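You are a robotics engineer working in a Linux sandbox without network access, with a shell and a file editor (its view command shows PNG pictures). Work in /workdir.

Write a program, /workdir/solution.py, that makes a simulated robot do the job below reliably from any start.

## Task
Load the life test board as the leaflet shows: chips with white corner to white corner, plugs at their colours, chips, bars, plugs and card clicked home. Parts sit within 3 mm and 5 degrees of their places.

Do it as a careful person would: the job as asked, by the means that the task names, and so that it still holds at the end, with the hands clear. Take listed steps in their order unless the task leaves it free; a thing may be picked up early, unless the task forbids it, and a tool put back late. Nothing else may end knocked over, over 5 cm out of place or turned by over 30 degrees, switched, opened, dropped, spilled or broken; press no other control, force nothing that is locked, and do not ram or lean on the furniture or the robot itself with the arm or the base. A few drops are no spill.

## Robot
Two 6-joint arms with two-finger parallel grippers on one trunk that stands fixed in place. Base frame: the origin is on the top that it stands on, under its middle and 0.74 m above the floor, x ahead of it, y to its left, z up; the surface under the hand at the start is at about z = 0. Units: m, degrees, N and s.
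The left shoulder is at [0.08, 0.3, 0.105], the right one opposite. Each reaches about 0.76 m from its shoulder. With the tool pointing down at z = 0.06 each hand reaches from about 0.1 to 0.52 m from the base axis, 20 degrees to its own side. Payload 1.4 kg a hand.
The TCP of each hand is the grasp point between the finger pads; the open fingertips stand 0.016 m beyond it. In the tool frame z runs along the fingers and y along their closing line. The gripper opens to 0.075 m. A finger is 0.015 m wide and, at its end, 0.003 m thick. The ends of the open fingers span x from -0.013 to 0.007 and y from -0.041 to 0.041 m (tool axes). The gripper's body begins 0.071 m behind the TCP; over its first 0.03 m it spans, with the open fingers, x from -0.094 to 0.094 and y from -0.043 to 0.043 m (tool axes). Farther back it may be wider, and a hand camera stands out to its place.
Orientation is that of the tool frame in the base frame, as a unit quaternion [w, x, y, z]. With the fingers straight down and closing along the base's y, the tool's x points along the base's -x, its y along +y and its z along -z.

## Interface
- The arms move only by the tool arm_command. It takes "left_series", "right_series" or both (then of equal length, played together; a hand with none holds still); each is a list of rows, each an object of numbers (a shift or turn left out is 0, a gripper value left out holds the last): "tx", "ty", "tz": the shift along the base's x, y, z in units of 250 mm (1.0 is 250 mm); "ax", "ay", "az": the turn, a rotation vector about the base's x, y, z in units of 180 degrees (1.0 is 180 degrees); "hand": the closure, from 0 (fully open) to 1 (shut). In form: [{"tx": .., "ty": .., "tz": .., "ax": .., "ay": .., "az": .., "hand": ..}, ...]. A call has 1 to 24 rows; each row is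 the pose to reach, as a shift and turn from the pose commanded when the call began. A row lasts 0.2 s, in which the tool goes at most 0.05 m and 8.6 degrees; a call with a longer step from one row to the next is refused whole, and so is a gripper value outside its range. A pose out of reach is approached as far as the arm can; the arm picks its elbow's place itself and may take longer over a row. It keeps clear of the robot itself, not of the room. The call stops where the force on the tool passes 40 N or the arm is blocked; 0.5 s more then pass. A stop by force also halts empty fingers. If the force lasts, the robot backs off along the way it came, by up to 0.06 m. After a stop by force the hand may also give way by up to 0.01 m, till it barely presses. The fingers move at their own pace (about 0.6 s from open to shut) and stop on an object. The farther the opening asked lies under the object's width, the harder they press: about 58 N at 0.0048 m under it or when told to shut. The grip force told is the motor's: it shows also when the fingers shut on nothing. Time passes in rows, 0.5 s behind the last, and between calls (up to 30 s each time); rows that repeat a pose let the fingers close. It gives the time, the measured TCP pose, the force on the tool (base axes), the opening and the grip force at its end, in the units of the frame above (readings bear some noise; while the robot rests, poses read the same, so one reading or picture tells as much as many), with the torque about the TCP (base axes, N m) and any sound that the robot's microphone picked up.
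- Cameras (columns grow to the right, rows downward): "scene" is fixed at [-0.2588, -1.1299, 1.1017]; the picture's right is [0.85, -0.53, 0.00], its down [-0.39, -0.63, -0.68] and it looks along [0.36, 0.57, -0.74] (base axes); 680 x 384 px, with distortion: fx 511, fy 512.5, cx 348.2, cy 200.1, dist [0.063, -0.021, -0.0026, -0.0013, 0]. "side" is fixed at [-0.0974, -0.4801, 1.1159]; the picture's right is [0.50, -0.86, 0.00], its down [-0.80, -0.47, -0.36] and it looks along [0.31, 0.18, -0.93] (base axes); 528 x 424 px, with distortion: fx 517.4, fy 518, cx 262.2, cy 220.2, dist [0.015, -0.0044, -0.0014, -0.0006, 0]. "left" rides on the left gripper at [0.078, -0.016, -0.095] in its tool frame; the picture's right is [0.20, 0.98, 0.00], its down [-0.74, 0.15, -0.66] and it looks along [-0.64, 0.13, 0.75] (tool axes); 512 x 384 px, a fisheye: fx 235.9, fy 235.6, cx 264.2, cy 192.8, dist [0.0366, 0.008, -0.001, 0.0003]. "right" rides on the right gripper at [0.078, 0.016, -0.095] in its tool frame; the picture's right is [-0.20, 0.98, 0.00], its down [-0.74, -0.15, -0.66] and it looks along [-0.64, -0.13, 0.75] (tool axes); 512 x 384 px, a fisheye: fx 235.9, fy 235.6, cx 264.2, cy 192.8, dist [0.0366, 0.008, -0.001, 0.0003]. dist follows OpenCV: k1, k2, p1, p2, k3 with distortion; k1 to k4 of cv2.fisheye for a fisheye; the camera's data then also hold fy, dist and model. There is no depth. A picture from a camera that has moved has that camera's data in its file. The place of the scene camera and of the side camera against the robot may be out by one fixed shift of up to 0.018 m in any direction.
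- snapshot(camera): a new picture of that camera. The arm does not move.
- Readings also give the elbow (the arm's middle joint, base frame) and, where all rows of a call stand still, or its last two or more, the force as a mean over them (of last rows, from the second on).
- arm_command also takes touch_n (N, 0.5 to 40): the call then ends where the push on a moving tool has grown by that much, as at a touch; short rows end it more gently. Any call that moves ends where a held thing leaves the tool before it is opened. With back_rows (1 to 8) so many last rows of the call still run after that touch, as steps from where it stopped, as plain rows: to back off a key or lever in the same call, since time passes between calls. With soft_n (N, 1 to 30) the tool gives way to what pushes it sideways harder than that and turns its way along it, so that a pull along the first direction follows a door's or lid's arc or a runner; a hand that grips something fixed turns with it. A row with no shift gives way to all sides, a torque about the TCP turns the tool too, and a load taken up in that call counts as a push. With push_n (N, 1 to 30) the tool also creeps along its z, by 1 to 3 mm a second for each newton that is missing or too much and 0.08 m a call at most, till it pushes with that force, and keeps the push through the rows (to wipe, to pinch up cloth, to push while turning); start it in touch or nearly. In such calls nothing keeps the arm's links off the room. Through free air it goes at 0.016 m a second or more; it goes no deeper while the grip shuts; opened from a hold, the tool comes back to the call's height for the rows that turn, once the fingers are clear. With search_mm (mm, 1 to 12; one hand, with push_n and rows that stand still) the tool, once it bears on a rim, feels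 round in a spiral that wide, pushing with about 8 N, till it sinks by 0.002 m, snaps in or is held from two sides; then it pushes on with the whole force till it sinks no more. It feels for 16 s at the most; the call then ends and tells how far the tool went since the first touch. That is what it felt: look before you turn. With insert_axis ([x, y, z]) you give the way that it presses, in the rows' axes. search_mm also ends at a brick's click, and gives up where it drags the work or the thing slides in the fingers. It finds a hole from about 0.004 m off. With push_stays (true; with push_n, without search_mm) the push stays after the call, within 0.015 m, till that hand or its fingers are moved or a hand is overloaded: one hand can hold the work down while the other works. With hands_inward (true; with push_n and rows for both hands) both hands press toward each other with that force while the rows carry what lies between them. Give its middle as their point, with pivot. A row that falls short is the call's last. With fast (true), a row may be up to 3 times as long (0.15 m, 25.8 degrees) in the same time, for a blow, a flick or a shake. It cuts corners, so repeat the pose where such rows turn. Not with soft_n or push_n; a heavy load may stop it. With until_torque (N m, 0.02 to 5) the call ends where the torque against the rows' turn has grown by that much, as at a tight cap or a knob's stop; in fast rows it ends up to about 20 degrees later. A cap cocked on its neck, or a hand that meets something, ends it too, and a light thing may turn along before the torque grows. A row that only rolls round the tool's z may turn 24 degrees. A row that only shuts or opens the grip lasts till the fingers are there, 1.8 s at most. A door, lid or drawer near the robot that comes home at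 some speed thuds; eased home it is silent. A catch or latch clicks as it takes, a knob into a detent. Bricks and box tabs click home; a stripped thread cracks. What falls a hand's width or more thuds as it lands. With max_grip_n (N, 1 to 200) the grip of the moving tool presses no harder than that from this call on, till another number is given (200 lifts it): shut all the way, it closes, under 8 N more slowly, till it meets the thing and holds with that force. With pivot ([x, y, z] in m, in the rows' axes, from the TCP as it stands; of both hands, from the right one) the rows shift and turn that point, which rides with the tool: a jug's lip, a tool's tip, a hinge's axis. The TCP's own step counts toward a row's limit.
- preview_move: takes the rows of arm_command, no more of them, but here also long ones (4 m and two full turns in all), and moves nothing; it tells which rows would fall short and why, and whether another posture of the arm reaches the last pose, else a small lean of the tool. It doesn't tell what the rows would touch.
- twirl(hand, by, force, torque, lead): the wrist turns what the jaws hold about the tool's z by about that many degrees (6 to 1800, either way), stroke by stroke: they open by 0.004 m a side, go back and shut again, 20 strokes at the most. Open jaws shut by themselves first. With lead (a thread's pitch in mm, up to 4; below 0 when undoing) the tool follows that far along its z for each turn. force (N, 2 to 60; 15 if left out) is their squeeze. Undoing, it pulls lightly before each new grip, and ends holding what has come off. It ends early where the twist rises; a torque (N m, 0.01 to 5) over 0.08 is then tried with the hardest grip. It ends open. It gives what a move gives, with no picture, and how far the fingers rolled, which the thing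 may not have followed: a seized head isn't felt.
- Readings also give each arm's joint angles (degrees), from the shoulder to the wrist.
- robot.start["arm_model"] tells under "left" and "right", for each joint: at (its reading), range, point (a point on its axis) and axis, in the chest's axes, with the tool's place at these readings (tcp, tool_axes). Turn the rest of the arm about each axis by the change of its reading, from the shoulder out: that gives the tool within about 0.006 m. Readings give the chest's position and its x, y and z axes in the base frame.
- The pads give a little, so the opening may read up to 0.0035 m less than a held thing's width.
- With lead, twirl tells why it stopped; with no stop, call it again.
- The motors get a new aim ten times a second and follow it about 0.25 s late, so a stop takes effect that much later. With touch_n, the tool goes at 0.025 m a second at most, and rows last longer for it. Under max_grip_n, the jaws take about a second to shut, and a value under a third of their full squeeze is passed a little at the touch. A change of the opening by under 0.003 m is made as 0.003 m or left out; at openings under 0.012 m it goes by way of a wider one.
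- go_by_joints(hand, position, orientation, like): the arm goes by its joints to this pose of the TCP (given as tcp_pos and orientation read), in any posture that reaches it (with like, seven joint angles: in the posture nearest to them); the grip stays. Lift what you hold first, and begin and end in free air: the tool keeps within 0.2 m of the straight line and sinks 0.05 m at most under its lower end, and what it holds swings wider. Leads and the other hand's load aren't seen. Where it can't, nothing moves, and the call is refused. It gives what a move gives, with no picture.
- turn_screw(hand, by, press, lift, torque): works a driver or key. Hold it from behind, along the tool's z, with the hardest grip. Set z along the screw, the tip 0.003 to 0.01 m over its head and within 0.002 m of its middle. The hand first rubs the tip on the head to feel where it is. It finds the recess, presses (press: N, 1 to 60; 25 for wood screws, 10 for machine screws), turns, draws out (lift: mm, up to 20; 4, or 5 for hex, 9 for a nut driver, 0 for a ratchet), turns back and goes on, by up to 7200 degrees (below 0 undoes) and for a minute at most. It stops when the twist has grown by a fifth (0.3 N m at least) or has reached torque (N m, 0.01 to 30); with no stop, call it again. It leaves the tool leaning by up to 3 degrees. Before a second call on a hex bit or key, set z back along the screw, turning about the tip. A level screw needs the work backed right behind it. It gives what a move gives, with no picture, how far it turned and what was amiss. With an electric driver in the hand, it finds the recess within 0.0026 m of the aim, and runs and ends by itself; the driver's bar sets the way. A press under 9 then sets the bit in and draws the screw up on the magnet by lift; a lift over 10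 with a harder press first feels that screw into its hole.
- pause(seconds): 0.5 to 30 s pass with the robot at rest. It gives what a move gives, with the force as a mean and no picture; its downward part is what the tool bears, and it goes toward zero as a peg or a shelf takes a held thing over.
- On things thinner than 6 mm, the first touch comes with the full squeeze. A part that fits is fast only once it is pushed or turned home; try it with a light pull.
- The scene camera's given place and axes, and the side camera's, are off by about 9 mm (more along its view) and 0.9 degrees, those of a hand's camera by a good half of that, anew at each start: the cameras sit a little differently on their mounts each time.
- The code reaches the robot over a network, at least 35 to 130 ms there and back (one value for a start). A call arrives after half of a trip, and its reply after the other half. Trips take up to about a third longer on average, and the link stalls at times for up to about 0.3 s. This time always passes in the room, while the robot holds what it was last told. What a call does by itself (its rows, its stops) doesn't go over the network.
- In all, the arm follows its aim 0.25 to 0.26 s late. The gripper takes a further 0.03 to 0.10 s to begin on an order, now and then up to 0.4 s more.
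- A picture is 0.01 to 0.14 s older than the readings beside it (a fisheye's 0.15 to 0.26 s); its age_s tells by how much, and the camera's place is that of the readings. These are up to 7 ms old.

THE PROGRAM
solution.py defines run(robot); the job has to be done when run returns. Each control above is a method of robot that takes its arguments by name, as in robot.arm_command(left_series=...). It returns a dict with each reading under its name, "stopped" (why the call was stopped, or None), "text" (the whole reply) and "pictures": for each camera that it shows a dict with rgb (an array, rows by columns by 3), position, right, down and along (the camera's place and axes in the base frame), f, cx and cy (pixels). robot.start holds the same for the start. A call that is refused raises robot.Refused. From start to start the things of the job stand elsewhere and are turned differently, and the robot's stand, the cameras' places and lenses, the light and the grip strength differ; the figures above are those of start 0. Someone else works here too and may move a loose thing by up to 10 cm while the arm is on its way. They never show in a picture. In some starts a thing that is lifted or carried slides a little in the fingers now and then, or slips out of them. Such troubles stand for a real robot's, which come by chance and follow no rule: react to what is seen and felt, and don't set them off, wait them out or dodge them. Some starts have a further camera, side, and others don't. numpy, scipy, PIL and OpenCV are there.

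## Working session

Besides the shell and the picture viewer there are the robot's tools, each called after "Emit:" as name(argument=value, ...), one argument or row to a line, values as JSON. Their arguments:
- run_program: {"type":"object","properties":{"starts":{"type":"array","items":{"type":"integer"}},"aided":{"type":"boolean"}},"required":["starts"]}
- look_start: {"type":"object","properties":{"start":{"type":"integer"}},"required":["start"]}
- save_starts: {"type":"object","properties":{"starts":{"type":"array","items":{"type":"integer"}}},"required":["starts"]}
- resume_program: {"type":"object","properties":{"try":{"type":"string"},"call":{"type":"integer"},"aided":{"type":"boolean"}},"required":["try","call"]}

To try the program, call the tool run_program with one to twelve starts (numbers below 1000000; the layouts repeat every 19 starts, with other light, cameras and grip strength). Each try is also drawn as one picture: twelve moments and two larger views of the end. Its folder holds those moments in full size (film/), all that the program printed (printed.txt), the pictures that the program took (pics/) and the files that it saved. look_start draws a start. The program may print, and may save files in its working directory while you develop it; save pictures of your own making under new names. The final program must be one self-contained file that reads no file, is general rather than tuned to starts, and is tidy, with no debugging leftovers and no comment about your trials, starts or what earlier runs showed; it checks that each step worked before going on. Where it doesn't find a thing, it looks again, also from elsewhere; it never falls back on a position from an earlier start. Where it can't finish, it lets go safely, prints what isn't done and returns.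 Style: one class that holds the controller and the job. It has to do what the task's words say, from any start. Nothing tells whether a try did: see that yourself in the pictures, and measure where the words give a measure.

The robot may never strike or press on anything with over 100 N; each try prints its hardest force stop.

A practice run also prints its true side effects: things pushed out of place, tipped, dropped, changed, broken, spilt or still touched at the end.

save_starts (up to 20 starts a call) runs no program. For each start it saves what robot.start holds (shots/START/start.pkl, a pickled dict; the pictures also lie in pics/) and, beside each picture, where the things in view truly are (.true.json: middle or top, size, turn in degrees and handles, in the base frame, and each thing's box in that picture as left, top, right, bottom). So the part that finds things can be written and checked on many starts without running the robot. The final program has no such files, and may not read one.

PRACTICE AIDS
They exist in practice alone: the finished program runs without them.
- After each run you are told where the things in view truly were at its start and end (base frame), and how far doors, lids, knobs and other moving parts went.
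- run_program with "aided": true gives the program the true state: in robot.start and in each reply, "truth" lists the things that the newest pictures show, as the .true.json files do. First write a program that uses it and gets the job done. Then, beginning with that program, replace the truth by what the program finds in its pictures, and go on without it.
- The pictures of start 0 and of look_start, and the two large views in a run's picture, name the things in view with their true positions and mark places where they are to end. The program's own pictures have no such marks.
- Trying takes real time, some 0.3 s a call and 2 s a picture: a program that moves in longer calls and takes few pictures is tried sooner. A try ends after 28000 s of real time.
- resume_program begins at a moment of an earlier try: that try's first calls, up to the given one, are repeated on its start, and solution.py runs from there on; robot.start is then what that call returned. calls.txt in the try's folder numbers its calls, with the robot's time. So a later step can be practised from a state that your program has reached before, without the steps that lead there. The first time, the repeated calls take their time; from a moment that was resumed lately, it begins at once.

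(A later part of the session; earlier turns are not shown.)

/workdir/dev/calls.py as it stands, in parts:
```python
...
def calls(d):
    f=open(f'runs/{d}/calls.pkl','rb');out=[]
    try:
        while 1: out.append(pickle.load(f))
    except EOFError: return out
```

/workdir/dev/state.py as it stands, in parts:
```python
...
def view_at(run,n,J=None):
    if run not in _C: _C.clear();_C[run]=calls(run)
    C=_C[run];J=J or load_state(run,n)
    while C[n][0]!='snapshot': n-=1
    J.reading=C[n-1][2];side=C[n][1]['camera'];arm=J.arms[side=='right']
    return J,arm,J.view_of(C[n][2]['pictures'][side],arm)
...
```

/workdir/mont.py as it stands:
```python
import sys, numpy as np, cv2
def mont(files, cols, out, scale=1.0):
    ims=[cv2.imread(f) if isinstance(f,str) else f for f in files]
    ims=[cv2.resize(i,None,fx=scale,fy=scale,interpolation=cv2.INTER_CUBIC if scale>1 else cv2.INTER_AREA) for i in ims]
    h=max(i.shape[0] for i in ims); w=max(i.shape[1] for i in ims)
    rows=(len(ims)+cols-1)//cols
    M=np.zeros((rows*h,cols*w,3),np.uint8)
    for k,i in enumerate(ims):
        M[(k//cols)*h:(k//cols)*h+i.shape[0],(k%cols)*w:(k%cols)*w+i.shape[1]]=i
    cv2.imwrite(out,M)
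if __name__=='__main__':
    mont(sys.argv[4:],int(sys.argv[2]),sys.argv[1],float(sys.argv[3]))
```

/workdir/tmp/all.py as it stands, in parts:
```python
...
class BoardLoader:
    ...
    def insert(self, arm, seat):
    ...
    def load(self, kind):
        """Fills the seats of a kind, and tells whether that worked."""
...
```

```bash
cd /workdir; cat src/f_arm.py src/g_map.py; cat dev/trace.py; cat dev/state.py; cat sum.py
```

```text
# ---------------------------------------------------------------- the arms

SHOULDERS = {"left": np.array([0.06, 0.3, 0.105]), "right": np.array([0.06, -0.3, 0.105])}
JOINT_RANGE = np.array([[-146, -88, 2, -88, 2, -118], [146, 118, 175, 88, 178, 118]])
JOINT_FRICTION = np.array([0.2, 0.45, 0.38, 0.4, 0.38, 0.32])   # how far a moving joint trails its aim
# How an arm differs from its readings: six joint offsets, four sags, the foot's shift (mm) and the foot's tilt.
USUAL_TERMS = np.array([0, 0, 0, 0, 0, 0, 0.5, 0, 0.5, 0, 0, 0, -2, 0, -0.8])
TERM_SPREADS = np.array([1, 0.6, 0.6, 2.5, 1.5, 3.5, 0.4, 0.2, 0.4, 0.4, 15, 15, 5, 0.4, 0.4])
UPPER_ARM, FOREARM, FOREARM_RISE, WRIST_DROP = 0.264, 0.245, 0.06, 0.074
JOINT_STIFFNESS = np.array([80, 80, 80, 10, 10, 10]) * DEG      # N m for a degree
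JOINT_LEVERS = np.array([1, 1, 1, 0.6, 0.5, 0.4])               # how much a joint moves the hand
TRAVEL_HEIGHT = 0.155
DOWN = turn("y", 180)
FLANGE = DOWN @ shift(0.044, 0, 0.1663)


def links(side, angles):
    """The frames of the elbow, the wrist and the tool."""
    q = np.moveaxis(np.asarray(angles), -1, 0)
    shoulder = shift(*SHOULDERS[side]) @ turn("z", q[0]) @ shift(0.02) @ turn("y", q[1])
    elbow = shoulder @ shift(0, 0, UPPER_ARM) @ turn("y", q[2] - 90)
    wrist = elbow @ shift(FOREARM, 0, FOREARM_RISE) @ turn("y", q[3] - 90)
    return elbow, wrist, wrist @ shift(0, 0, -WRIST_DROP) @ turn("x", 90 - q[4]) @ turn("z", -q[5]) @ FLANGE


def tool_at(side, angles):
    return links(side, angles)[2]


def angles_for(side, tool):
    """The joint angles that give a pose of the tool, and how far the elbow stays from being stretched."""
    flange = shift(*-SHOULDERS[side]) @ tool @ inverse(FLANGE)
    swing = np.arctan2(flange[..., 1, 3], flange[..., 0, 3]) / DEG
    m = turn("z", -swing) @ flange
    pitch = np.arctan2(m[..., 0, 2], m[..., 2, 2])
    out, up = m[..., 0, 3] + WRIST_DROP * np.sin(pitch) - 0.02, m[..., 2, 3] + WRIST_DROP * np.cos(pitch)
    lower = np.hypot(FOREARM, FOREARM_RISE)
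    bend = np.arccos(np.clip((out ** 2 + up ** 2 - UPPER_ARM ** 2 - lower ** 2) / (2 * UPPER_ARM * lower), -1, 1))
    lift = (np.arctan2(out, up) - np.arctan2(lower * np.sin(bend), UPPER_ARM + lower * np.cos(bend))) / DEG
    elbow = (bend + np.arctan2(FOREARM_RISE, FOREARM)) / DEG
    angles = np.stack([swing, lift, elbow, pitch / DEG + 180 - lift - elbow,
                       90 + np.arcsin(np.clip(m[..., 1, 2], -1, 1)) / DEG,
                       -np.arctan2(m[..., 1, 0], m[..., 1, 1]) / DEG], -1)
    return angles, (bend / DEG - 14) / 2


def jacobian(side, angles, point=np.eye(4)):
    """Shift and turn in the base's axes of a point that rides with the tool, for a degree of each joint."""
    here = tool_at(side, angles) @ point
    moved = tool_at(side, angles + 0.01 * np.eye(6)) @ point
    turns = Rotation.from_matrix(moved[:, :3, :3] @ here[:3, :3].T).as_rotvec()
    return np.c_[moved[:, :3, 3] - here[:3, 3], turns].T / 0.01


def joint_errors(terms, angles):
    """True minus read joint angles: an offset for each joint, and the sag of four joints under the arm's weight."""
    q = np.moveaxis(angles, -1, 0) * DEG
    pitch, forearm = q[1] + q[2] + q[3] - np.pi, np.sin(q[1] + q[2])
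    loads = np.stack([np.sin(q[1]) + 0.6 * forearm - 1, forearm - 1, -np.sin(pitch), -np.cos(q[4])], -1)
    errors = np.zeros(np.shape(angles)) + terms[:6]
    errors[..., 1:5] += terms[6:10] * loads
    return errors


def footing(arm):
    """How an arm's foot is shifted and tilted against the readings' frame."""
    shoulder, terms = SHOULDERS[arm.side], arm.terms
    return shift(*shoulder + terms[10:13] * MM) @ turn("x", terms[13]) @ turn("y", terms[14]) @ shift(*-shoulder)


def true_tool(arm, motors):
    return footing(arm) @ tool_at(arm.side, motors + joint_errors(arm.terms, motors))


def motors_for(arm, tool):
    """The motors' angles that truly give a pose of the tool, and how far they stay from their limits."""
    angles, stretch = angles_for(arm.side, inverse(footing(arm)) @ tool)
    motors = angles - joint_errors(arm.terms, angles - joint_errors(arm.terms, angles))
    return motors, np.minimum(np.minimum(motors - JOINT_RANGE[0], JOINT_RANGE[1] - motors).min(-1), stretch)


def hand_pose(position, yaw, pitch=0.0):
    """A tool pose: fingers down and camera behind them at no yaw; with pitch the fingers point ahead."""
    return pose(position=position) @ turn("z", yaw) @ turn("y", -np.asarray(pitch)) @ DOWN


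def lookout(arm, swing, radius, roll=0):
    """A posture at a bearing and a distance from an arm's foot that looks over the table from above everything on it."""
    point = (shift(*SHOULDERS[arm.side][:2], TRAVEL_HEIGHT) @ turn("z", swing) @ shift(radius))[..., :3, 3]
    return np.clip(motors_for(arm, hand_pose(point, swing - roll))[0], JOINT_RANGE[0] + 4, JOINT_RANGE[1] - 4)


# ---------------------------------------------------------------- what stands in the way

CELL, MAP_CORNER, MAP_SIZE = 2 * MM, np.array([-0.4, -1.0]), (620, 1000)
FREE, UNSEEN, HOLDER, STRAY = 1, 0, -1, -2      # what is known of a cell of the table
HOLDER_TOP = 12 * MM
MAST = [disc(0, 0, 104, 0, 60, "dark", 16), disc(0, 0, 72, 0, 100, "dark"),
        *(box(-105 - 10 * step, 0, 260 - 20 * step, 46, 0, 150 + 48 * step, "dark") for step in range(12))]
LEAFLET_STEPS = [box(0, 10 * step, 436, 208 - 20 * step, 0, 28 * (step + 1), "paper") for step in range(10)]
HAND_BULK = np.float32(skin([box(-42, 0, 110, 88, -110, -66, "dark"), box(-87, 0, 20, 88, -66, -56, "dark"),
                             disc(-44, 0, 80, -270, -110, "dark"), box(40, 0, 64, 50, -110, -80, "dark"),
                             box(83, 0, 24, 56, -125, -101, "dark")], 24))
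FOREARM_BULK = np.float32([[x, 0, 10] for x in range(40, 250, 40)]) * MM
HAND_CAMERA = np.array([78, 0, -95]) * MM
WRIST_BULK = np.float32([[-60, 0, -30], [0, 0, -30], [45, 0, -106], [75, 0, -106], [105, 0, -106]]) * MM


@lru_cache(maxsize=None)
def finger_skin(opening, spacing=5):
    return np.float32(skin(finger_solids(1, opening) + finger_solids(-1, opening), spacing))


def cells(points):
    index = ((points[..., :2] - np.float32(MAP_CORNER)) / CELL).astype(np.int32)
    return np.clip(index[..., 0], 0, MAP_SIZE[0] - 1), np.clip(index[..., 1], 0, MAP_SIZE[1] - 1)


@lru_cache(maxsize=None)
def cell_points():
    x, y = np.meshgrid(*(MAP_CORNER[k] + CELL * (np.arange(MAP_SIZE[k]) + 0.5) for k in (0, 1)), indexing="ij")
    return np.float32(np.stack([x, y, 0 * x], -1))


def paint_cells(grid, points, value):
    """Fills the cells under the hull of points."""
    cv2.fillConvexPoly(grid, cv2.convexHull(np.c_[cells(points)[::-1]]), float(value))
    return grid


def height_maps(ground, lumps):
    """The height of things over each cell, widened by 2, 6, 14, 30 and 50 mm. Each lump is the corners of a solid."""
    heights = np.float32(ground < UNSEEN) * np.float32(HOLDER_TOP)
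    for corners in sorted(lumps, key=lambda corners: corners[:, 2].max()):
        paint_cells(heights, corners, corners[:, 2].max())
    widened = []
    for step in range(25):
        heights = cv2.dilate(heights, cv2.getStructuringElement(cv2.MORPH_CROSS if step % 2 else cv2.MORPH_RECT, (3, 3)))
        widened.append(heights)
    return Record(tight=widened[0], near=widened[2], wide=widened[6], far=widened[14], remote=widened[24])


def clearance(tools, points, heights):
    """For each pose of a stack, how high the lowest of the points stays over the things under it."""
    least = np.zeros(len(tools))
    for first in range(0, len(tools), 2000):
        moved = apply(np.float32(tools[first:first + 2000]), points)
        least[first:first + 2000] = (moved[..., 2] - heights[cells(moved)]).min(-1)
    return least


def arm_lumps(arm, motors):
    """An idle arm as columns."""
    elbow, wrist, tool = links(arm.side, motors)
    shoulder, post = SHOULDERS[arm.side], disc(0, 0, 90, 0, 45, "dark").corners
    joints = [*np.linspace(shoulder, elbow[:3, 3], 5), wrist[:3, 3], apply(wrist, WRIST_BULK[-1]) + (0, 0, 0.03)]
    return [np.r_[post + a, post + b] for a, b in zip(joints, joints[1:])] + [
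        disc(0, 0, 100, 0, 45, "dark").corners + shoulder, apply(tool, np.r_[HAND_BULK, finger_skin(75)])]


def self_room(arm, motors):
    """About how far the hand stays from the zone ahead of its own upper arm that the robot keeps it out of."""
    room, bent = np.ones(len(motors)), motors[:, 2] > 95
    elbow, _, tool = links(arm.side, motors[bent])
    upper_arm = elbow @ turn("y", 90 - motors[bent, 2]) @ shift(0.059, 0, -UPPER_ARM - 0.088)
    x, y, z = apply(np.float32(inverse(upper_arm) @ tool), np.r_[HAND_BULK, finger_skin(40, 12)]).T
    room[bent] = np.sqrt(x.clip(0) ** 2 + y ** 2 + z.clip(None, 0) ** 2).min(0) - 0.012
    for barred in arm.barred:
        room[np.linalg.norm((motors - barred) * JOINT_LEVERS, axis=1) < 4] = -1
    return room


def body_room(arm, motors, tools, hand_map, wrist_map):
    """How far the hand's body, the wrist and the forearm stay over all things."""
    elbows, wrists, _ = footing(arm) @ np.array(links(arm.side, motors))
    return np.min([clearance(tools, HAND_BULK, hand_map), clearance(wrists, WRIST_BULK, wrist_map),
                   clearance(elbows, FOREARM_BULK, wrist_map)], axis=0)


def work_costs(arm, tools, openings, maps, strict=1.0, own_room=8 * MM, roomy=False):
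    """What it costs to come down to poses of the tool and work there; infinite where the arm can't."""
    openings, costs = np.broadcast_to(openings, tools.shape[:-2]), np.full(tools.shape[:-2], np.inf)
    able = (tools[..., 2, 2] < -0.45 - 0.1 * strict) & (np.linalg.norm(tools[..., :3, 3] - SHOULDERS[arm.side], axis=-1) < 0.74)
    motors, spare = motors_for(arm, tools[able])
    spare = np.minimum(spare, motors_for(arm, shift(z=0.035) @ tools[able])[1] + 1)
    kept = spare > 0.5 + 1.5 * strict
    able[able] = kept
    tools, openings, motors, spare = tools[able], openings[able], motors[kept], spare[kept]
    room, own = body_room(arm, motors, tools, maps.wide, maps.far), self_room(arm, motors)
    clear, tight = own > own_room, room < MM
    clear[tight] &= body_room(arm, motors[tight], tools[tight], maps.near, maps.wide) > MM * strict
    for opening in np.unique(openings):
        chosen = (openings == opening) & clear
        fingers, heights = (finger_skin(round(opening), 20), maps.wide) if roomy else (finger_skin(round(opening)), maps.tight)
        clear[chosen] = clearance(tools[chosen], fingers, heights) > MM * strict
    tilt = np.arccos(-tools[:, 2, 2].clip(-1, 1)) / DEG
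    price = (tilt / 30) ** 2 + (tilt / 50) ** 8 + 4 / spare + (motors[:, 5] / 150) ** 2
    price += 8 * MM / np.maximum(room, MM) + 16 * MM / np.maximum(own, 2 * MM) - np.minimum(own, 0) / MM / 2
    price[clear] += (3 if roomy else 0.7) * (body_room(arm, motors[clear], tools[clear], maps.far, maps.remote) < 0)
    costs[able] = np.where(clear, price, np.inf)
    return costs


def way_cost(arm, start, end, reach, maps):
    """The price of passing near things on a straight move of the joints. `reach` are the fingers' and load's points.

    An arm that starts too close to something may move away from it.
    """
    motors = np.linspace(start, end, int(np.abs(end - start).max() / 1.5) + 2)
    tools, own = true_tool(arm, motors), self_room(arm, motors)
    close = np.minimum(body_room(arm, motors, tools, maps.tight, maps.wide), own + 10 * MM) < -2 * MM
    if clearance(tools, reach, maps.tight).min() < -2 * MM or close[close.argmin():].any():
        return np.inf
    room = np.min([clearance(tools, reach, maps.wide), body_room(arm, motors, tools, maps.wide, maps.far), own], axis=0)
    far = np.minimum(clearance(tools, reach, maps.far), body_room(arm, motors, tools, maps.far, maps.remote))
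    return (100 * close + 0.5 * np.clip(20 - room / MM, 0, 40) + 0.05 * np.clip(15 - far / MM, 0, 40)).sum()


def route(arm, start, goal, reach, maps):
    """The postures to pass on the cheapest way to a goal, or None. Straight up from either end is always allowed."""
    ends, lifts = true_tool(arm, np.array([start, goal])), shift(z=np.array([0.02, 0.04, 0.07, 0.1]))[:, None]
    level = hand_pose(ends[:, :3, 3], np.arctan2(-ends[:, 0, 1], ends[:, 1, 1]) / DEG)
    halfway = np.array([between(end, flat, 0.5) for end, flat in zip(ends, level)])
    ring = lookout(arm, *combinations(np.arange(-140, 141, 20), (0.12, 0.2, 0.3), (start[5], goal[5], 0)))
    tools = np.concatenate([ends, *lifts @ ends, *lifts @ halfway, *lifts @ level, true_tool(arm, ring)])
    nodes, spare = motors_for(arm, tools)
    nodes[:2], usable = (start, goal), clearance(tools, np.r_[reach, HAND_BULK], maps.wide) > 0
    usable[:10] = True
    usable[2:] &= spare[2:] > 1
    costs = np.linalg.norm((nodes[:, None] - nodes) * JOINT_LEVERS, axis=-1) + 5
    costs[~usable] = costs[:, ~usable] = np.inf
    checked = np.zeros(costs.shape, bool)
    while True:
        before, path = dijkstra(costs.T, indices=1, return_predecessors=True)[1], [0]
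        while path[-1] > 1 or len(path) == 1:
            path.append(before[path[-1]])
        if path[-1] < 0:
            return None
        unchecked = [(i, j) for i, j in zip(path, path[1:]) if not checked[i, j]]
        if not unchecked:
            return nodes[path[1:]]
        for i, j in unchecked:
            price = way_cost(arm, nodes[i], nodes[j], reach, maps)
            costs[i, j] += min(price, 100) if abs(i - j) == 2 and i + j < 18 else price
            checked[i, j] = True


PICK_GAP, RELEASE_GAP = 18, 8       # millimetres by which the fingers stand wider than the part


def pick_poses(part):
    """The poses, openings and prices to take a part with: square on, or askew so that the fingers turn it.

    A camera that comes low over the table tells the part's distance poorly.
    """
    skews, gaps = np.array([0, 0, 15, -15, 30, -30, 45, -45])[:, None], np.array([PICK_GAP] + [10] * 7)[:, None]
    tools = part.place @ part.kind.grips
    tips = pose(position=apply(tools, np.array([MM, 0, 0.016])))
    openings = (part.kind.widths + 15 * np.abs(np.sin(skews * DEG))) / np.cos(skews * DEG) + gaps
    prices = part.kind.prices + (PICK_GAP - gaps) / 8 + np.abs(skews) / 4 + np.where(openings > 75, np.inf, 0)
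    prices += 3 * np.clip(1 - apply(tools, HAND_CAMERA)[:, 2] / 0.07, 0, 1)
    return tips @ turn("z", skews) @ inverse(tips) @ tools, openings.clip(0, 75).round(), prices


import pickle,time,traceback,sys,functools
np.set_printoptions(precision=2,suppress=True,linewidth=200,legacy='1.25')
LOG=open('trace.txt','a',buffering=1);CALLS=[]
def say(*a): print(re.sub(' +',' ',' '.join(map(str,a))).replace('[ ','[').replace(' ]',']'),file=LOG)
class Rec:
    def __init__(s,r): s.r=r;s.start=r.start;s.Refused=r.Refused;s.n=0;s.t=0;s.f=open('calls.pkl','wb');pickle.dump(dict(r.start),s.f)
    def __getattr__(s,name):
        def call(**k):
            s.n+=1
            try: o=getattr(s.r,name)(**k)
            except s.Refused as e: say('  REFUSED',name,e);pickle.dump((name,k,str(e)),s.f);raise
            pickle.dump((name,k,o),s.f);s.f.flush();s.t=o.get('t',s.t)
            extra={x:y for x,y in o.items() if not x.startswith(('left_','right_','chest')) and 'joints allow' not in x and x not in('t','text','pictures','truth','stops so far') and y}
            if extra and name!='preview_move': say(f'  #{s.n} {name}',extra)
            return o
        return call
def tw(m): t=to_twist(m);return np.r_[t[:3]/MM,t[3:]/DEG].round(1)
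def wrap(name,after):
    f=getattr(BoardLoader,name)
    def g(self,*a,**k):
        o=f(self,*a,**k);m=after(self,o,*a,**k)
        if m is not None: say(f'#{self.robot.n} t{self.robot.t:.0f} {name}',m)
        return o
    setattr(BoardLoader,name,g)
def where(p): return f"({p[0,3]*1000:.0f},{p[1,3]*1000:.0f},{p[2,3]*1000:.0f},y{np.arctan2(p[1,0],p[0,0])/DEG:.0f})"
def tilt(T): return round(np.arccos(np.clip(-T[2,2],-1,1))/DEG)
wrap('survey',lambda J,o,*a,**k:f"board {where(J.board)} leaflet {where(J.leaflet)} "+' '.join(f"{p.kind.name[:3]}{where(p.place)}{p.score:.2f}" for p in J.parts)+f"\n labels {J.labels.ravel()} terms {J.arms[0].terms} {J.arms[1].terms}")
wrap('plan',lambda J,m,p:f"{p.kind.name} {where(p.place)} price {m.price:.1f} {m.arm.side} "+('held' if m.arm.held else f"skew{apart(m.start,m.grip)[1]:.0f} open{m.opening:.0f}")+f" w{m.width} tilt {tilt(p.place@m.grip)}>{tilt(m.place@m.grip)} to {where(m.place)} {'seat' if m.seat is not None else 'spot'}")
wrap('refind',lambda J,o,v,p,s=0:f"moved {o[1]/MM:.1f} {where(o[0])} dz{(o[0]-p.place)[2,3]/MM:.1f} {p.score:.2f}")
wrap('fit_held',lambda J,o,v,*a:f"{tw(inverse(v.arm.held.first_sight)@v.arm.held.sight)} w{J.opening(v.arm):.1f} m{LAST[0].matched:.2f}")
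wrap('over_seat',lambda J,o,a,s:f"{tw(o[1])} m{LAST[0].matched:.2f}")
wrap('touch_down',lambda J,o,a,s,d:f"{a.held.kind.name[:8]} {'RIM' if type(d) is tuple else (d/MM).round(1)} {tw(o[1]@shift(z=-a.held.kind.mouth))}")
wrap('allowed',lambda J,o,a,t,w:f"{o} {a.side} own {self_room(a,motors_for(a,t[None])[0])[0]/MM:.0f} {motors_for(a,t)[0].round()}")
wrap('check_seated',lambda J,o,a,p:f"{p.kind.name} {tw(inverse(o)@J.tool(a)@a.mount@LAST[0].place)} m{LAST[0].matched:.2f} clicks {J.clicks}")
import pickle,zlib,io
def _ids(): return {id(k):i for i,k in enumerate(KINDS)}
def dump_state(J):
    f=io.BytesIO();p=pickle.Pickler(f);ids=_ids();p.persistent_id=lambda o:ids.get(id(o))
    d={k:v for k,v in J.__dict__.items() if k not in('robot',)}
    d['reading']={k:v for k,v in d['reading'].items() if k!='pictures'}
    p.dump(d);return zlib.compress(f.getvalue(),1)
STATES=open('states.pkl','wb')
for _n in('plan','travel','make_fast'):
    def _mk(f):
        def g(self,*a,**k):
            self.args=a;pickle.dump((self.robot.n,dump_state(self)),STATES);STATES.flush();return f(self,*a,**k)
        return g
    setattr(BoardLoader,_n,_mk(getattr(BoardLoader,_n)))
wrap('push',lambda J,o,a,t,p,f:f"{f}N off {((J.tool(a)-t)[:3,3]/MM).round(1)} F {J.reading[a.side+'_wrist_force']}")
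wrap('glide',lambda J,o,a,g,*r,free=True:f"{'free' if free else 'touch'} off {((J.tool(a)-g)[:3,3]/MM).round(1)} rot {tw(inverse(g)@J.tool(a))[3:]} F {J.reading[a.side+'_wrist_force']}")
_rec=BoardLoader.recover
def recover(self):
    e=sys.exc_info();say(f'#{self.robot.n} TROUBLE',repr(e[1])[:200],'<',' '.join(f.name for f in traceback.extract_tb(e[2]) if f.name!='g'));_rec(self)
BoardLoader.recover=recover
LAST=[None];_fit=fit
def fit(*a,**k):
    LAST[0]=_fit(*a,**k);return LAST[0]
def run(robot):
    J=BoardLoader(Rec(robot))
    try: J.do_job()
    except Exception: say('CRASH',traceback.format_exc()[-700:].replace('\n','|'));print('CRASH')
    say('END cpu',round(time.process_time()),'missing',[J.missing(k) for k in KINDS])
SKIP=[]
_load=BoardLoader.load
BoardLoader.load=lambda J,k: True if k.name in SKIP else (_load(J,k) or bool(SKIP))
import pickle,zlib,io
def _ids(): return {id(k):i for i,k in enumerate(KINDS)}
def dump_state(J):
    f=io.BytesIO();p=pickle.Pickler(f);ids=_ids();p.persistent_id=lambda o:ids.get(id(o))
    d={k:v for k,v in J.__dict__.items() if k not in('robot',)}
    d['reading']={k:v for k,v in d['reading'].items() if k!='pictures'}
    p.dump(d);return zlib.compress(f.getvalue(),1)
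def load_state(run,n):
    f=open(f'/workdir/runs/{run}/states.pkl','rb');best=None
    try:
        while 1:
            k,b=pickle.load(f)
            if k<=n: best=(k,b)
    except EOFError: pass
    u=pickle.Unpickler(io.BytesIO(zlib.decompress(best[1])));u.persistent_load=lambda i:KINDS[i]
    J=BoardLoader.__new__(BoardLoader);J.__dict__.update(u.load());J.n=best[0];return J
sys.path.insert(0,'/workdir/dev')
from calls import calls
_C={}
def view_at(run,n,J=None):
    if run not in _C: _C.clear();_C[run]=calls(run)
    C=_C[run];J=J or load_state(run,n)
    while C[n][0]!='snapshot': n-=1
    J.reading=C[n-1][2];side=C[n][1]['camera'];arm=J.arms[side=='right']
    return J,arm,J.view_of(C[n][2]['pictures'][side],arm)
def tw(m): t=to_twist(m);return np.r_[t[:3]/MM,t[3:]/DEG].round(1)
def crop(im,uv,sc,w=70,h=None):
    h=h or w;u,v=(int(t) for t in uv);P=np.pad(im,((h*sc,h*sc),(w*sc,w*sc),(0,0)));return P[v*sc:(v+2*h)*sc,u*sc:(u+2*w)*sc]
"""sum.py run...: compact view of traces: plans, pecks, troubles"""
import sys,re
for run in sys.argv[1:]:
    lo,hi=0,99999
    if ':' in run: run,lo,hi=run.split(':');lo,hi=int(lo),int(hi)
    out=[];print('==',run)
    for l in open(f'/workdir/runs/{run}/trace.txt'):
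        w=l.split();m=re.match(r' *#(\d+)',l)
        if m and not lo<=int(m[1])<=hi: continue
        if len(w)>3 and w[2]=='plan':
            if ' held ' in l: out.append('>'+('S' if 'seat' in l else 'T')+re.search(r'(left|right)',l)[1][0].upper()+re.search(r'>(\d+)',l)[1] if 'inf' not in l else '>inf')
            else:
                g=re.search(r'plan (\w+).*?(\(.*?\)) price (\S+) (\w)',l);out.append(f"\n{w[0]} {g[1]}{g[2]} {g[3]}{g[4].upper()}")
        elif len(w)>3 and w[2]=='touch_down':
            v=re.findall(r'\[(.*?)\]',l)[-1].split();out.append(('rim' if 'RIM' in l else 'p')+v[2] if 'RIM' in l or 1 else '')
        elif "'heard'" in l: out.append('*'+re.search(r"'heard': '(.*?)'",l)[1][:30])
        elif 'TROUBLE' in l: out.append(f"[{w[0]} "+re.search(r'\((.*)\)',l)[1][1:45].strip('\'"')+' <'+w[-1]+']')
        elif len(w)>3 and w[2]=='survey': out.append(f'\n{w[0]} survey')
        elif "'stopped'" in l or 'out of reach' in l: out.append('{'+l.strip()[:6]+re.sub(r".*?(row \d+: |'stopped': )",'',l.strip())[:45]+'}')
        elif l.startswith(('END','CRASH','  REFUSED',' REFUSED')): out.append('\n'+l.strip()[-500:])
    print(' '.join(out).strip())
```

```bash
cd /workdir; python sum.py 019_start41 019_start43 019_start45 | cut -c1-260; cat dev/calls.py; cat tr.sh; cat mk.sh; cat pre.py
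```

```text
== 019_start41
#68 survey 
#68 chip(236,-87,12,y-90) 2.0R >SR1 rim0.9 p-0.3 p-2.9 *snap 
#125 chip(234,-7,12,y-89) 2.8R >SR0 rim0.2 p-0.4 p-2.3 *snap 
#182 chip(234,68,12,y-89) 3.3R >SR0 rim0.5 p-0. p-2.7 *snap 
#239 heat(330,47,0,y12) 2.0R >SR7 p-6.1 
#273 heat(335,-99,0,y70) 4.5R >SR7 p-5.1 
#307 heat(124,61,0,y101) 3.2R >SR7 p-5.4 
#341 clamp(382,-691,0,y123) 8.7R >SR6 p-5.2 *snap 
#378 clamp(243,-772,0,y104) 8.8R >SR6 p-6.3 *snap 
#417 clamp(270,-633,0,y77) 2.9R >SR0 p-5.5 *snap 
#454 white(181,-612,0,y95) 3.1R >SR1 rim-1.9 p-1.6 p1.4 p0.6 p-4. *snap 
#524 yellow(102,-487,7,y-3) 25.6R >TR3 
#551 yellow(155,-123,7,y180) 21.1L >TL41 
#581 yellow(295,-35,0,y-60) 5.7R >SR8 rim-1.2 p-3.8 *snap 
#631 red(295,-689,7,y57) 25.5R >TR16 
#656 red(286,-156,7,y150) 20.7L >TL41 
#684 red(295,-35,0,y-30) 5.2R >SR8 rim-0.8 p-2.8 *snap 
#733 pattern(257,-569,4,y98) 1.8R [#747 the fingers didn't close on the part <pick] 
#748 pattern(259,-571,4,y96) 3.9R >SR5 rim3.2 p-0.1 p-0.1 p-15.7 *snap 
END cpu 86 missing [0, 0, 0, 0, 0, 0, 0]
== 019_start43
#62 survey 
#62 chip(185,-81,12,y33) 1.5L >SL0 rim0.5 p-0.3 p-0.5 p-0.6 p-1.9 *snap 
#136 chip(249,-42,12,y33) 1.6L >TL0 
#161 chip(330,70,0,y30) 1.5L >TL0 
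#185 chip(365,70,0,y60) 1.5L >SL0 rim0.9 p-0.5 p-0.3 p-3.3 *snap 
#248 chip(312,1,12,y34) 1.8L >SL0 rim1.6 p-0.7 p-1.2 [#297 the part doesn't sit in its seat <check_seated] 
#298 chip(290,228,27,y43) 3.7L >SL1 rim1.8 p-0.9 p-1.5 [#357 the part doesn't click <make_fast] [#361 the part doesn't sit in its seat <check_seated] 
#362 chip(291,231,27,y44) 3.6L >SL3 rim0.3 p-3.3 *snap 
#411 heat(49,87,0,y29) 9.0L {#421 athe arm would meet the robot's body; short by} 
REFUSED go_by_joints it found no way there; nothing moved [#422 a pose is out of reach <send] 
#423 heat(49,85,0,y30) 8.6L {#432 athe arm would meet the robot's body; short by} [#433 a pose is out of reach <send] 
#434 heat(49,85,0,y30) 9.3R >TR7 
#461 heat(190,35,0,y30) 2.1L >SL0 p-5.8 
#497 heat(77,-142,0,y67) 3.0L {#502 athe arm would meet the robot's body; short by} [#503 a pose is out of reach <send] 
#504 heat(76,-143,0,y67) 4.0L {#508 athe arm would meet the robot's body; short by} [#509 a pose is out of reach <send] 
#510 heat(75,-143,0,y67) 4.9L >SL0 p-4.9 
#544 heat(458,206,0,y135) 1.8L [#548 the part needs another grip <pick] 
#549 heat(452,208,0,y146) 4.1L >SL14 p-6.6 [#579 the board isn't seen <see_board] >SL14 p-5.2 
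#599 clamp(548,585,0,y37) 18.8L >SL29 p-2.4 *snap 
#637 clamp(633,582,0,y56) 25.9L [#650 the fingers didn't close on the part <pick] 
#651 clamp(632,581,0,y55) 25.7L >SL42 [#677 the board isn't seen <see_board] >SL42 [#689 the board isn't seen <see_board] >TL44 
#699 clamp(190,35,0,y30) 3.8L >SL0 p-6.1 *snap 
#736 clamp(530,506,0,y32) 8.0L [#741 the part isn't where it was <refind] 
#802 survey 
#802 clamp(498,589,0,y32) 15.6L >SL7 p-5.6 *snap 
#840 white(668,346,7,y-149) 29.9L >TL42 
#866 white(470,175,0,y150) 1.6L >SL10 rim-0.6 p-0.6 p-0.7 p-2.8 *snap 
#928 yellow(569,316,7,y119) 20.7L >TL9 
#953 yellow(400,158,7,y0) 16.3R >TR41 
#980 yellow(365,70,0,y-150) 1.2L >SL5 rim-0.2 p-0. p-2.1 *snap 
#1035 red(679,269,7,y-142) 22.4L [#1039 the part needs another grip <pick] 
#1040 red(680,268,7,y-143) 29.0L >TL41 
#1065 red(435,175,0,y150) 2.8L >SL7 rim-0.2 p-2.3 *snap 
#1111 pattern(496,445,4,y65) 1.8L [#1124 the fingers didn't close on the part <pick] 
#1125 pattern(494,444,4,y65) 3.6L >SL7 rim2.7 p-1.2 p-1.2 p-1.4 p-0.7 p-5. *snap 
END cpu 172 missing [0, 0, 0, 0, 0, 0, 0]
== 019_start45
#68 survey 
#68 chip(217,-123,12,y-99) 1.8R >SR0 rim1. p-2.9 *snap 
#117 chip(239,25,12,y-98) 3.1R >SR7 rim0.2 p-3.4 *snap 
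#166 chip(226,-45,12,y-99) 3.4R >SR7 rim0. p-2.8 *snap 
#215 heat(369,-107,0,y121) 1.5R >SR0 p-5.5 
#249 heat(384,-300,0,y5) 3.0R >SR0 p-5.1 
#283 heat(204,160,0,y64) 3.2R >SR7 p-5.7 
#317 clamp(250,-585,0,y53) 1.6R >SR1 p-4.6 *snap, pop *snap 
#354 clamp(364,-666,0,y2) 3.3R >SR7 p-5.7 *snap 
#391 clamp(254,-682,0,y7) 2.8R >SR1 p-5.1 *snap, pop *snap 
#428 white(35,-599,7,y174) 18.7R >TR41 
#453 white(120,-490,0,y90) 2.4R >SR2 rim-2.2 p0.5 p0.2 p-4.4 *snap 
#515 yellow(87,-569,4,y92) 8.2R >SR21 rim-2.6 p-2.3 [#561 the part jams in its guides <insert] >TR21 
#572 yellow(85,-490,0,y150) 9.8R >TR20 
#596 yellow(155,-560,0,y180) 9.5R >SR20 rim-2.4 p-1.1 p-0.1 p-0.7 p-1.1 p-1.7 p-0.5 p-0.5 p-1.1 p-1.3 p-0.9 p-0.8 p-0.8 [#720 the part doesn't enter its seat <enter] >TR21 
#730 yellow(190,-595,0,y-150) 12.1R >SR20 {#746 a'stopped in row 8 (right hand): the held thin} [#747 the move was stopped <send] 
#812 survey 
#812 yellow(202,-550,7,y84) 37.2R [#817 the part needs another grip <pick] 
#818 yellow(216,-545,0,y170) 13.9R >SR21 rim1.4 p-3.9 [#871 the part doesn't sit in its seat <check_seated] 
#871 yellow(184,-346,26,y-90) 21.0R [#875 the part isn't where it was <refind] 
#940 survey 
#1005 survey 
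END cpu 158 missing [0, 0, 0, 0, 1, 1, 1]
import pickle
def calls(d):
    f=open(f'runs/{d}/calls.pkl','rb');out=[]
    try:
        while 1: out.append(pickle.load(f))
    except EOFError: return out
#!/bin/bash
# tr.sh run [from] [to] [exclude regex]
awk -F'[# ]' -v a=${2:-0} -v b=${3:-99999} '{n=($2==""?$3:$2)+0} n==0||(n>=a&&n<=b)' runs/$1/trace.txt | grep -vE "${4:-glide|fit_held|refind|over_seat|push|labels|allowed|snap|touch_down|check_seated| held }" | cut -c1-${W:-150}
#!/bin/bash
# mk.sh [dev file] [extra line]: builds solution.py
cd /workdir; cat src/[a-y]_*.py > solution.py
if [ -n "$1" ]; then cat "$1" >> solution.py; echo "$2" >> solution.py; else cat src/z_*.py >> solution.py; fi
python -m py_compile solution.py
import sys,glob,pickle,time,json; sys.path.insert(0,'/workdir')
_src=''.join(open(_f).read() for _f in sorted(glob.glob('/workdir/src/[a-z]_*.py')))
open('/workdir/tmp/all.py','w').write(_src)
exec(compile(_src,'/workdir/tmp/all.py','exec'))
from mont import mont
np.set_printoptions(precision=3,suppress=True,linewidth=170,legacy='1.25')
camT=camera_place
PCOL=dict(table=(150,130,90),green=(0,160,0),metal=(160,190,190),brown=(130,60,20),blue=(0,60,255),dark=(0,0,0),white=(255,255,255),red=(255,0,0),yellow=(255,255,0),orange=(255,130,0),purple=(200,0,200),paper=(200,200,160))
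def paintimg(v):
    C=np.array([PCOL[n] for n in PAINTS],float)
    return (np.einsum('khw,kc->hwc',v.shares,C)+(1-v.shares.sum(0))[...,None]*np.array([0,255,255])).astype(np.uint8)[:,:,::-1]
def draw(v,items,sc=2,im=None,others=()):
    if im is None: im=cv2.resize((255*(v.rgb[:,:,::-1]/255)**.8).astype(np.uint8),None,fx=sc,fy=sc,interpolation=cv2.INTER_CUBIC)
    for k,(b,pl) in enumerate(items):
        e=visible_edges(v,b,pl,[x for j,x in enumerate(items) if j!=k]+list(others))
        for u,l in zip(project(v,apply(pl,b.points[e.index])),e.lone):
            cv2.circle(im,tuple(int(t) for t in np.round(((u+.5)*sc-.5)*16)),14,(255,0,255) if l else (255,255,0),-1,cv2.LINE_AA,4)
    return im
```

```bash
cd /workdir; cat > tmp/v1.py <<'E'
import sys;sys.path.insert(0,'dev')
from calls import calls
C=calls('019_start41')
for n in range(742,749):
    c=C[n]
    if c[0]=='arm_command': print(n,c[1]['right_series'][-1].get('hand'),len(c[1]['right_series']),c[2]['t'],c[2]['right_width'],c[2]['right_finger_force'])
C=calls('019_start45')
for n in range(340,354):
    c=C[n]
    if c[0]=='arm_command': print(n,len(c[1]['right_series']),c[2]['t'],c[2]['right_width'],c[2]['right_wrist_force'],c[2].get('heard'),c[2]['right_tcp_pos'])
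print(C[346][2]['text'])
E
python tmp/v1.py; ./tr.sh 019_start45 335 354 "fit_held|labels"; ls runs/019_start45 runs/019_start45/film
```

```text
743 None 2 880.9 0.0621 0.1
744 None 1 881.8 0.0621 0.2
745 None 1 882.6 0.0621 0.0
746 1.0 1 884.1 0.0587 52.7
747 0.17333333333333334 1 885.4 0.0618 0.0
748 None 4 886.8 0.0618 0.1
340 1 401.6 0.015 [0.8, 0.9, 0.0] None [0.2541, -0.4405, 0.097]
341 1 402.4 0.015 [1.3, 0.5, -0.3] None [0.2537, -0.4408, 0.0953]
342 5 404.0 0.015 [0.5, -0.2, 0.8] None [0.2534, -0.4405, 0.0869]
345 4 407.0 0.015 [0.9, 1.2, 5.1] None [0.2534, -0.442, 0.0773]
348 2 409.5 0.015 [-1.3, 0.6, 8.0] None [0.2531, -0.4411, 0.0766]
349 3 410.8 0.015 [-1.2, 1.5, 13.0] snap, pop [0.2531, -0.4411, 0.0747]
350 7 412.8 0.015 [-1.8, 1.3, 0.3] snap [0.2534, -0.4407, 0.0769]
353 1 415.3 0.024 [1.0, 0.4, -0.1] None [0.2535, -0.4414, 0.077]
t: 408.1
left_tcp_pos: [0.0485, 0.6738, 0.1548]
left_orientation: [-0.034, 0.712, -0.699, -0.048]
left_wrist_force: [-0.1, -2.1, -0.5]
left_mean force: [-0.18, -2.24, -1.33]
left_ft_torque: [0.0, 0.03, -0.04]
left_width: 0.075
left_finger_force: 0.0
left_joint angles: [-91.2, 28.5, 0.0, 61.2, 83.8, 91.0, -0.2]
left_elbow: [0.0569, 0.446, 0.3369]
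right_tcp_pos: [0.2534, -0.442, 0.0774]
right_orientation: [0.024, -0.046, 0.999, -0.015]
right_wrist_force: [-0.3, 0.2, 5.4]
right_mean force: [0.46, 0.11, 4.6]
right_ft_torque: [0.03, -0.02, -0.06]
right_width: 0.015
right_finger_force: 53.7
right_joint angles: [-30.1, -1.5, 0.0, 116.6, 61.6, 90.0, -35.4]
right_elbow: [0.0711, -0.3072, 0.3691]
chest position: [-0.0, -0.0, 0.1049]
chest axes: [[1.0, 0.0, 0.0], [0.0, 1.0, -0.0001], [0.0, 0.0001, 1.0]]
#335 t397 over_seat [-2. -3.2 35.2 -0.8 -0.6 -1.1] m0.96
#336 t398 glide free off [0.5 -0.1 0.6] rot [0.1 -0.3 -0.] F [1.5, -1.2, 0.7]
#337 t399 glide free off [-1.6 0.3 -1.2] rot [-0.1 0.1 0.1] F [-1.4, 1.7, 0.8]
#339 t400 over_seat [1.1 2. 22.7 0.3 0.3 0.2] m0.97
#340 t402 glide free off [0.6 -0.1 -0.4] rot [0.1 0.1 -0.] F [0.8, 0.9, 0.0]
#341 t402 glide free off [0.2 -0.3 0.4] rot [-0.1 -0.1 0.2] F [1.3, 0.5, -0.3]
#342 t404 glide touch off [-0. 0. 0.1] rot [-0. 0.1 -0.1] F [0.5, -0.2, 0.8]
#344 t405 over_seat [0.4 0.2 10.4 0.3 0.3 0.3] m0.90
#344 t405 touch_down clamp ba [0. 0.] [0.4 0.2 -4.6 0.3 0.3 0.3]
#345 t407 glide touch off [0.3 -0.6 2.8] rot [-0. 0.3 -0.2] F [0.9, 1.2, 5.1]
#347 t408 over_seat [-0.4 -0.5 0.6 0.3 -0.1 0.2] m0.86
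#348 t410 push 10N off [-0.3 0.8 -0.7] F [-1.3, 0.6, 8.0]
 #349 arm_command {'heard': 'snap, pop'}
#349 t411 push 18N off [-0.3 0.9 -2.5] F [-1.2, 1.5, 13.0]
 #350 arm_command {'heard': 'snap'}
#350 t413 push 0N off [-0. 1.2 -0.4] F [-1.8, 1.3, 0.3]
#352 t414 over_seat [-0.1 -0.7 -0.5 0.1 -0.4 0.1] m0.89
#354 t417 glide touch off [0.9 0.5 -0.4] rot [0. -0.1 -0.1] F [0.9, 0.6, -1.4]
#354 t417 plan clamp bar (364,-666,0,y2) price 3.3 right skew0 open34 w16 tilt 7>7 to (255,-268,58,y90) seat
END cpu 158 missing [0, 0, 0, 0, 1, 1, 1]
runs/019_start45:
calls.pkl
calls.txt
film
film.png
pics
printed.txt
solution.py
states.pkl
trace.txt

runs/019_start45/film:
00_0s.png
01_49s.png
02_90s.png
03_144s.png
04_223s.png
05_311s.png
06_474s.png
07_619s.png
08_765s.png
09_943s.png
10_1082s.png
11_1231s.png
```

```bash
cd /workdir; ./tr.sh 019_start41 733 765 "labels|push"; ./tr.sh 019_start43 1111 1140 "labels|push|glide"; ./tr.sh 019_start43 637 668 "labels|push|glide"; python - <<'E'
import sys;sys.path.insert(0,'dev')
from calls import calls
C=calls('019_start43')
for n in (649,1123):
    c=C[n]
    if c[0]=='arm_command': print(n,c[1]['left_series'][-1].get('hand'),c[2]['t'],c[2]['left_width'],c[2]['left_finger_force'])
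E
```

```text
#733 t868 glide touch off [0.7 -0.5 0.9] rot [-0. -0.1 0.1] F [-0.5, 0.3, -0.5]
#733 t868 plan pattern card (257,-569,4,y98) price 1.8 right skew0 open62 w44 tilt 0>0 to (256,-484,18,y90) seat
#738 t876 refind moved 3.4 (257,-570,4,y96) dz-0.4 0.71
#739 t878 glide free off [-1.8 -1.7 2.2] rot [-0.1 -0.6 -0.1] F [-0.8, -0.1, 0.2]
#740 t879 glide free off [-0.5 0.6 1.6] rot [-0.3 0.2 -0.1] F [-0.3, -1.1, 1.6]
#742 t880 refind moved 2.6 (258,-571,2,y96) dz-2.2 0.70
#743 t881 glide free off [-0.8 -0.4 -1.3] rot [0.1 0.3 -0.] F [0.5, -0.8, 0.9]
#744 t882 glide free off [-0.8 1. -0.9] rot [0.2 0.4 -0.1] F [-1.1, 0.6, 0.5]
#745 t883 glide touch off [0.5 -1.1 -0.6] rot [-0.2 -0.2 0.2] F [-0.1, 0.3, -0.3]
#747 TROUBLE Trouble("the fingers didn't close on the part") < load step pick
#748 t887 glide touch off [0.5 -0.5 -3.3] rot [0.1 0.1 0.] F [-0.7, 0.7, -1.8]
#748 t887 plan pattern card (259,-571,4,y96) price 3.9 right skew0 open62 w44 tilt 7>7 to (256,-484,18,y90) seat
#751 t889 refind moved 4.2 (260,-568,4,y98) dz0.4 0.70
#752 t890 glide free off [0. -1.6 0.7] rot [0.1 -0.5 0.1] F [-1.2, 4.3, -1.1]
#753 t891 glide free off [0. 0.2 0.5] rot [0.2 -0.1 -0.1] F [-0.2, -1.0, 0.9]
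#755 t892 refind moved 1.7 (261,-568,4,y99) dz0.0 0.73
#756 t893 glide free off [0.3 0.1 -0.6] rot [0. -0.1 0.3] F [-0.2, -0.5, 0.7]
#757 t894 glide free off [-0.4 0.3 -0.7] rot [0.2 0.1 -0.1] F [1.3, -1.0, 0.8]
#758 t895 glide touch off [0.4 -0.7 1.] rot [-0.1 -0.2 0.1] F [0.6, 0.6, 0.4]
#760 t898 glide touch off [0.1 0. -3.4] rot [0.2 0.3 -0.1] F [0.1, 0.3, -1.7]
#762 t899 fit_held [2.3 0.3 5.8 -0. -1.7 -0.3] w43.4 m0.58
#762 t899 plan pattern card (260,-569,4,y99) price 1.6 right held w44 tilt 5>5 to (256,-484,18,y90) seat
#765 t901 fit_held [3.4 0.5 4.7 0.3 -3.8 -0.6] w43.4 m0.71
#765 t901 over_seat [-0.4 0.5 61.1 0.6 -3.2 -0.5] m0.71
END cpu 86 missing [0, 0, 0, 0, 0, 0, 0]
 REFUSED go_by_joints it found no way there; nothing moved
#1111 t1364 plan pattern card (496,445,4,y65) price 1.8 left skew0 open62 w44 tilt 14>14 to (443,381,18,y45) seat
#1115 t1370 refind moved 3.6 (495,447,3,y66) dz-0.7 0.66
#1119 t1373 refind moved 3.8 (495,444,4,y65) dz-0.3 0.62
#1124 TROUBLE Trouble("the fingers didn't close on the part") < load step pick
#1125 t1380 plan pattern card (494,444,4,y65) price 3.6 left skew0 open62 w44 tilt 7>7 to (443,381,18,y45) seat
#1128 t1383 refind moved 3.7 (496,446,4,y66) dz-0.5 0.64
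#1132 t1386 refind moved 2.3 (498,447,4,y66) dz0.1 0.62
#1139 t1393 fit_held [0.1 0.8 -0.2 0.9 -0.3 -0.1] w43.1 m0.47
#1139 t1393 plan pattern card (496,447,4,y66) price 2.3 left held w44 tilt 7>7 to (443,381,18,y45) seat
END cpu 172 missing [0, 0, 0, 0, 0, 0, 0]
 REFUSED go_by_joints it found no way there; nothing moved
#637 t744 plan clamp bar (633,582,0,y56) price 25.9 left skew45 open48 w16 tilt 41>41 to (348,287,58,y45) seat
#641 t752 refind moved 2.2 (632,582,-2,y55) dz-1.6 0.97
#645 t755 refind moved 1.1 (632,582,-1,y55) dz-0.5 0.97
#650 TROUBLE Trouble("the fingers didn't close on the part") < load step pick
#651 t762 plan clamp bar (632,581,0,y55) price 25.7 left skew45 open48 w16 tilt 41>41 to (348,287,58,y45) seat
#654 t765 refind moved 22.4 (638,582,-2,y80) dz-2.3 0.95
#658 t770 refind moved 3.9 (639,579,-1,y80) dz-0.8 0.95
#665 t777 fit_held [-0.2 -5. -3.2 0.3 -0.3 0.9] w14.7 m0.74
#665 t777 plan clamp bar (639,579,0,y80) price 7.0 left held w16 tilt 42>42 to (348,287,58,y45) seat
#668 t783 fit_held [-0.1 -5.3 -3.4 0.3 0.1 0.6] w14.7 m0.84
#668 t783 over_seat [6. 0.2 38.5 0.6 0.1 0.5] m0.84
END cpu 172 missing [0, 0, 0, 0, 0, 0, 0]
649 1.0 759.2 0.0 45.6
1123 1.0 1377.8 0.0517 59.2
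```

```bash
cd /workdir; cat > tmp/v2.py <<'E'
exec(open('pre.py').read()); exec(open('dev/state.py').read())
ims=[]
for run,n in (('019_start41',755),('019_start41',762),('019_start43',1132),('019_start43',1139)):
    J,arm,v=view_at(run,n)
    ims.append(cv2.resize((255*(v.rgb[:,:,::-1]/255)**.8).astype(np.uint8)[60:384,120:440],None,fx=2,fy=2,interpolation=cv2.INTER_CUBIC))
cv2.imwrite('tmp/o.png',np.vstack([np.hstack(ims[:2]),np.hstack(ims[2:])]))
E
python tmp/v2.py; cat shots/0/pics/000_right.true.json | python -c "
import json,sys
for t in json.load(sys.stdin):
    if 'card' in str(t): print(t)"
```

```text
(no output)
```

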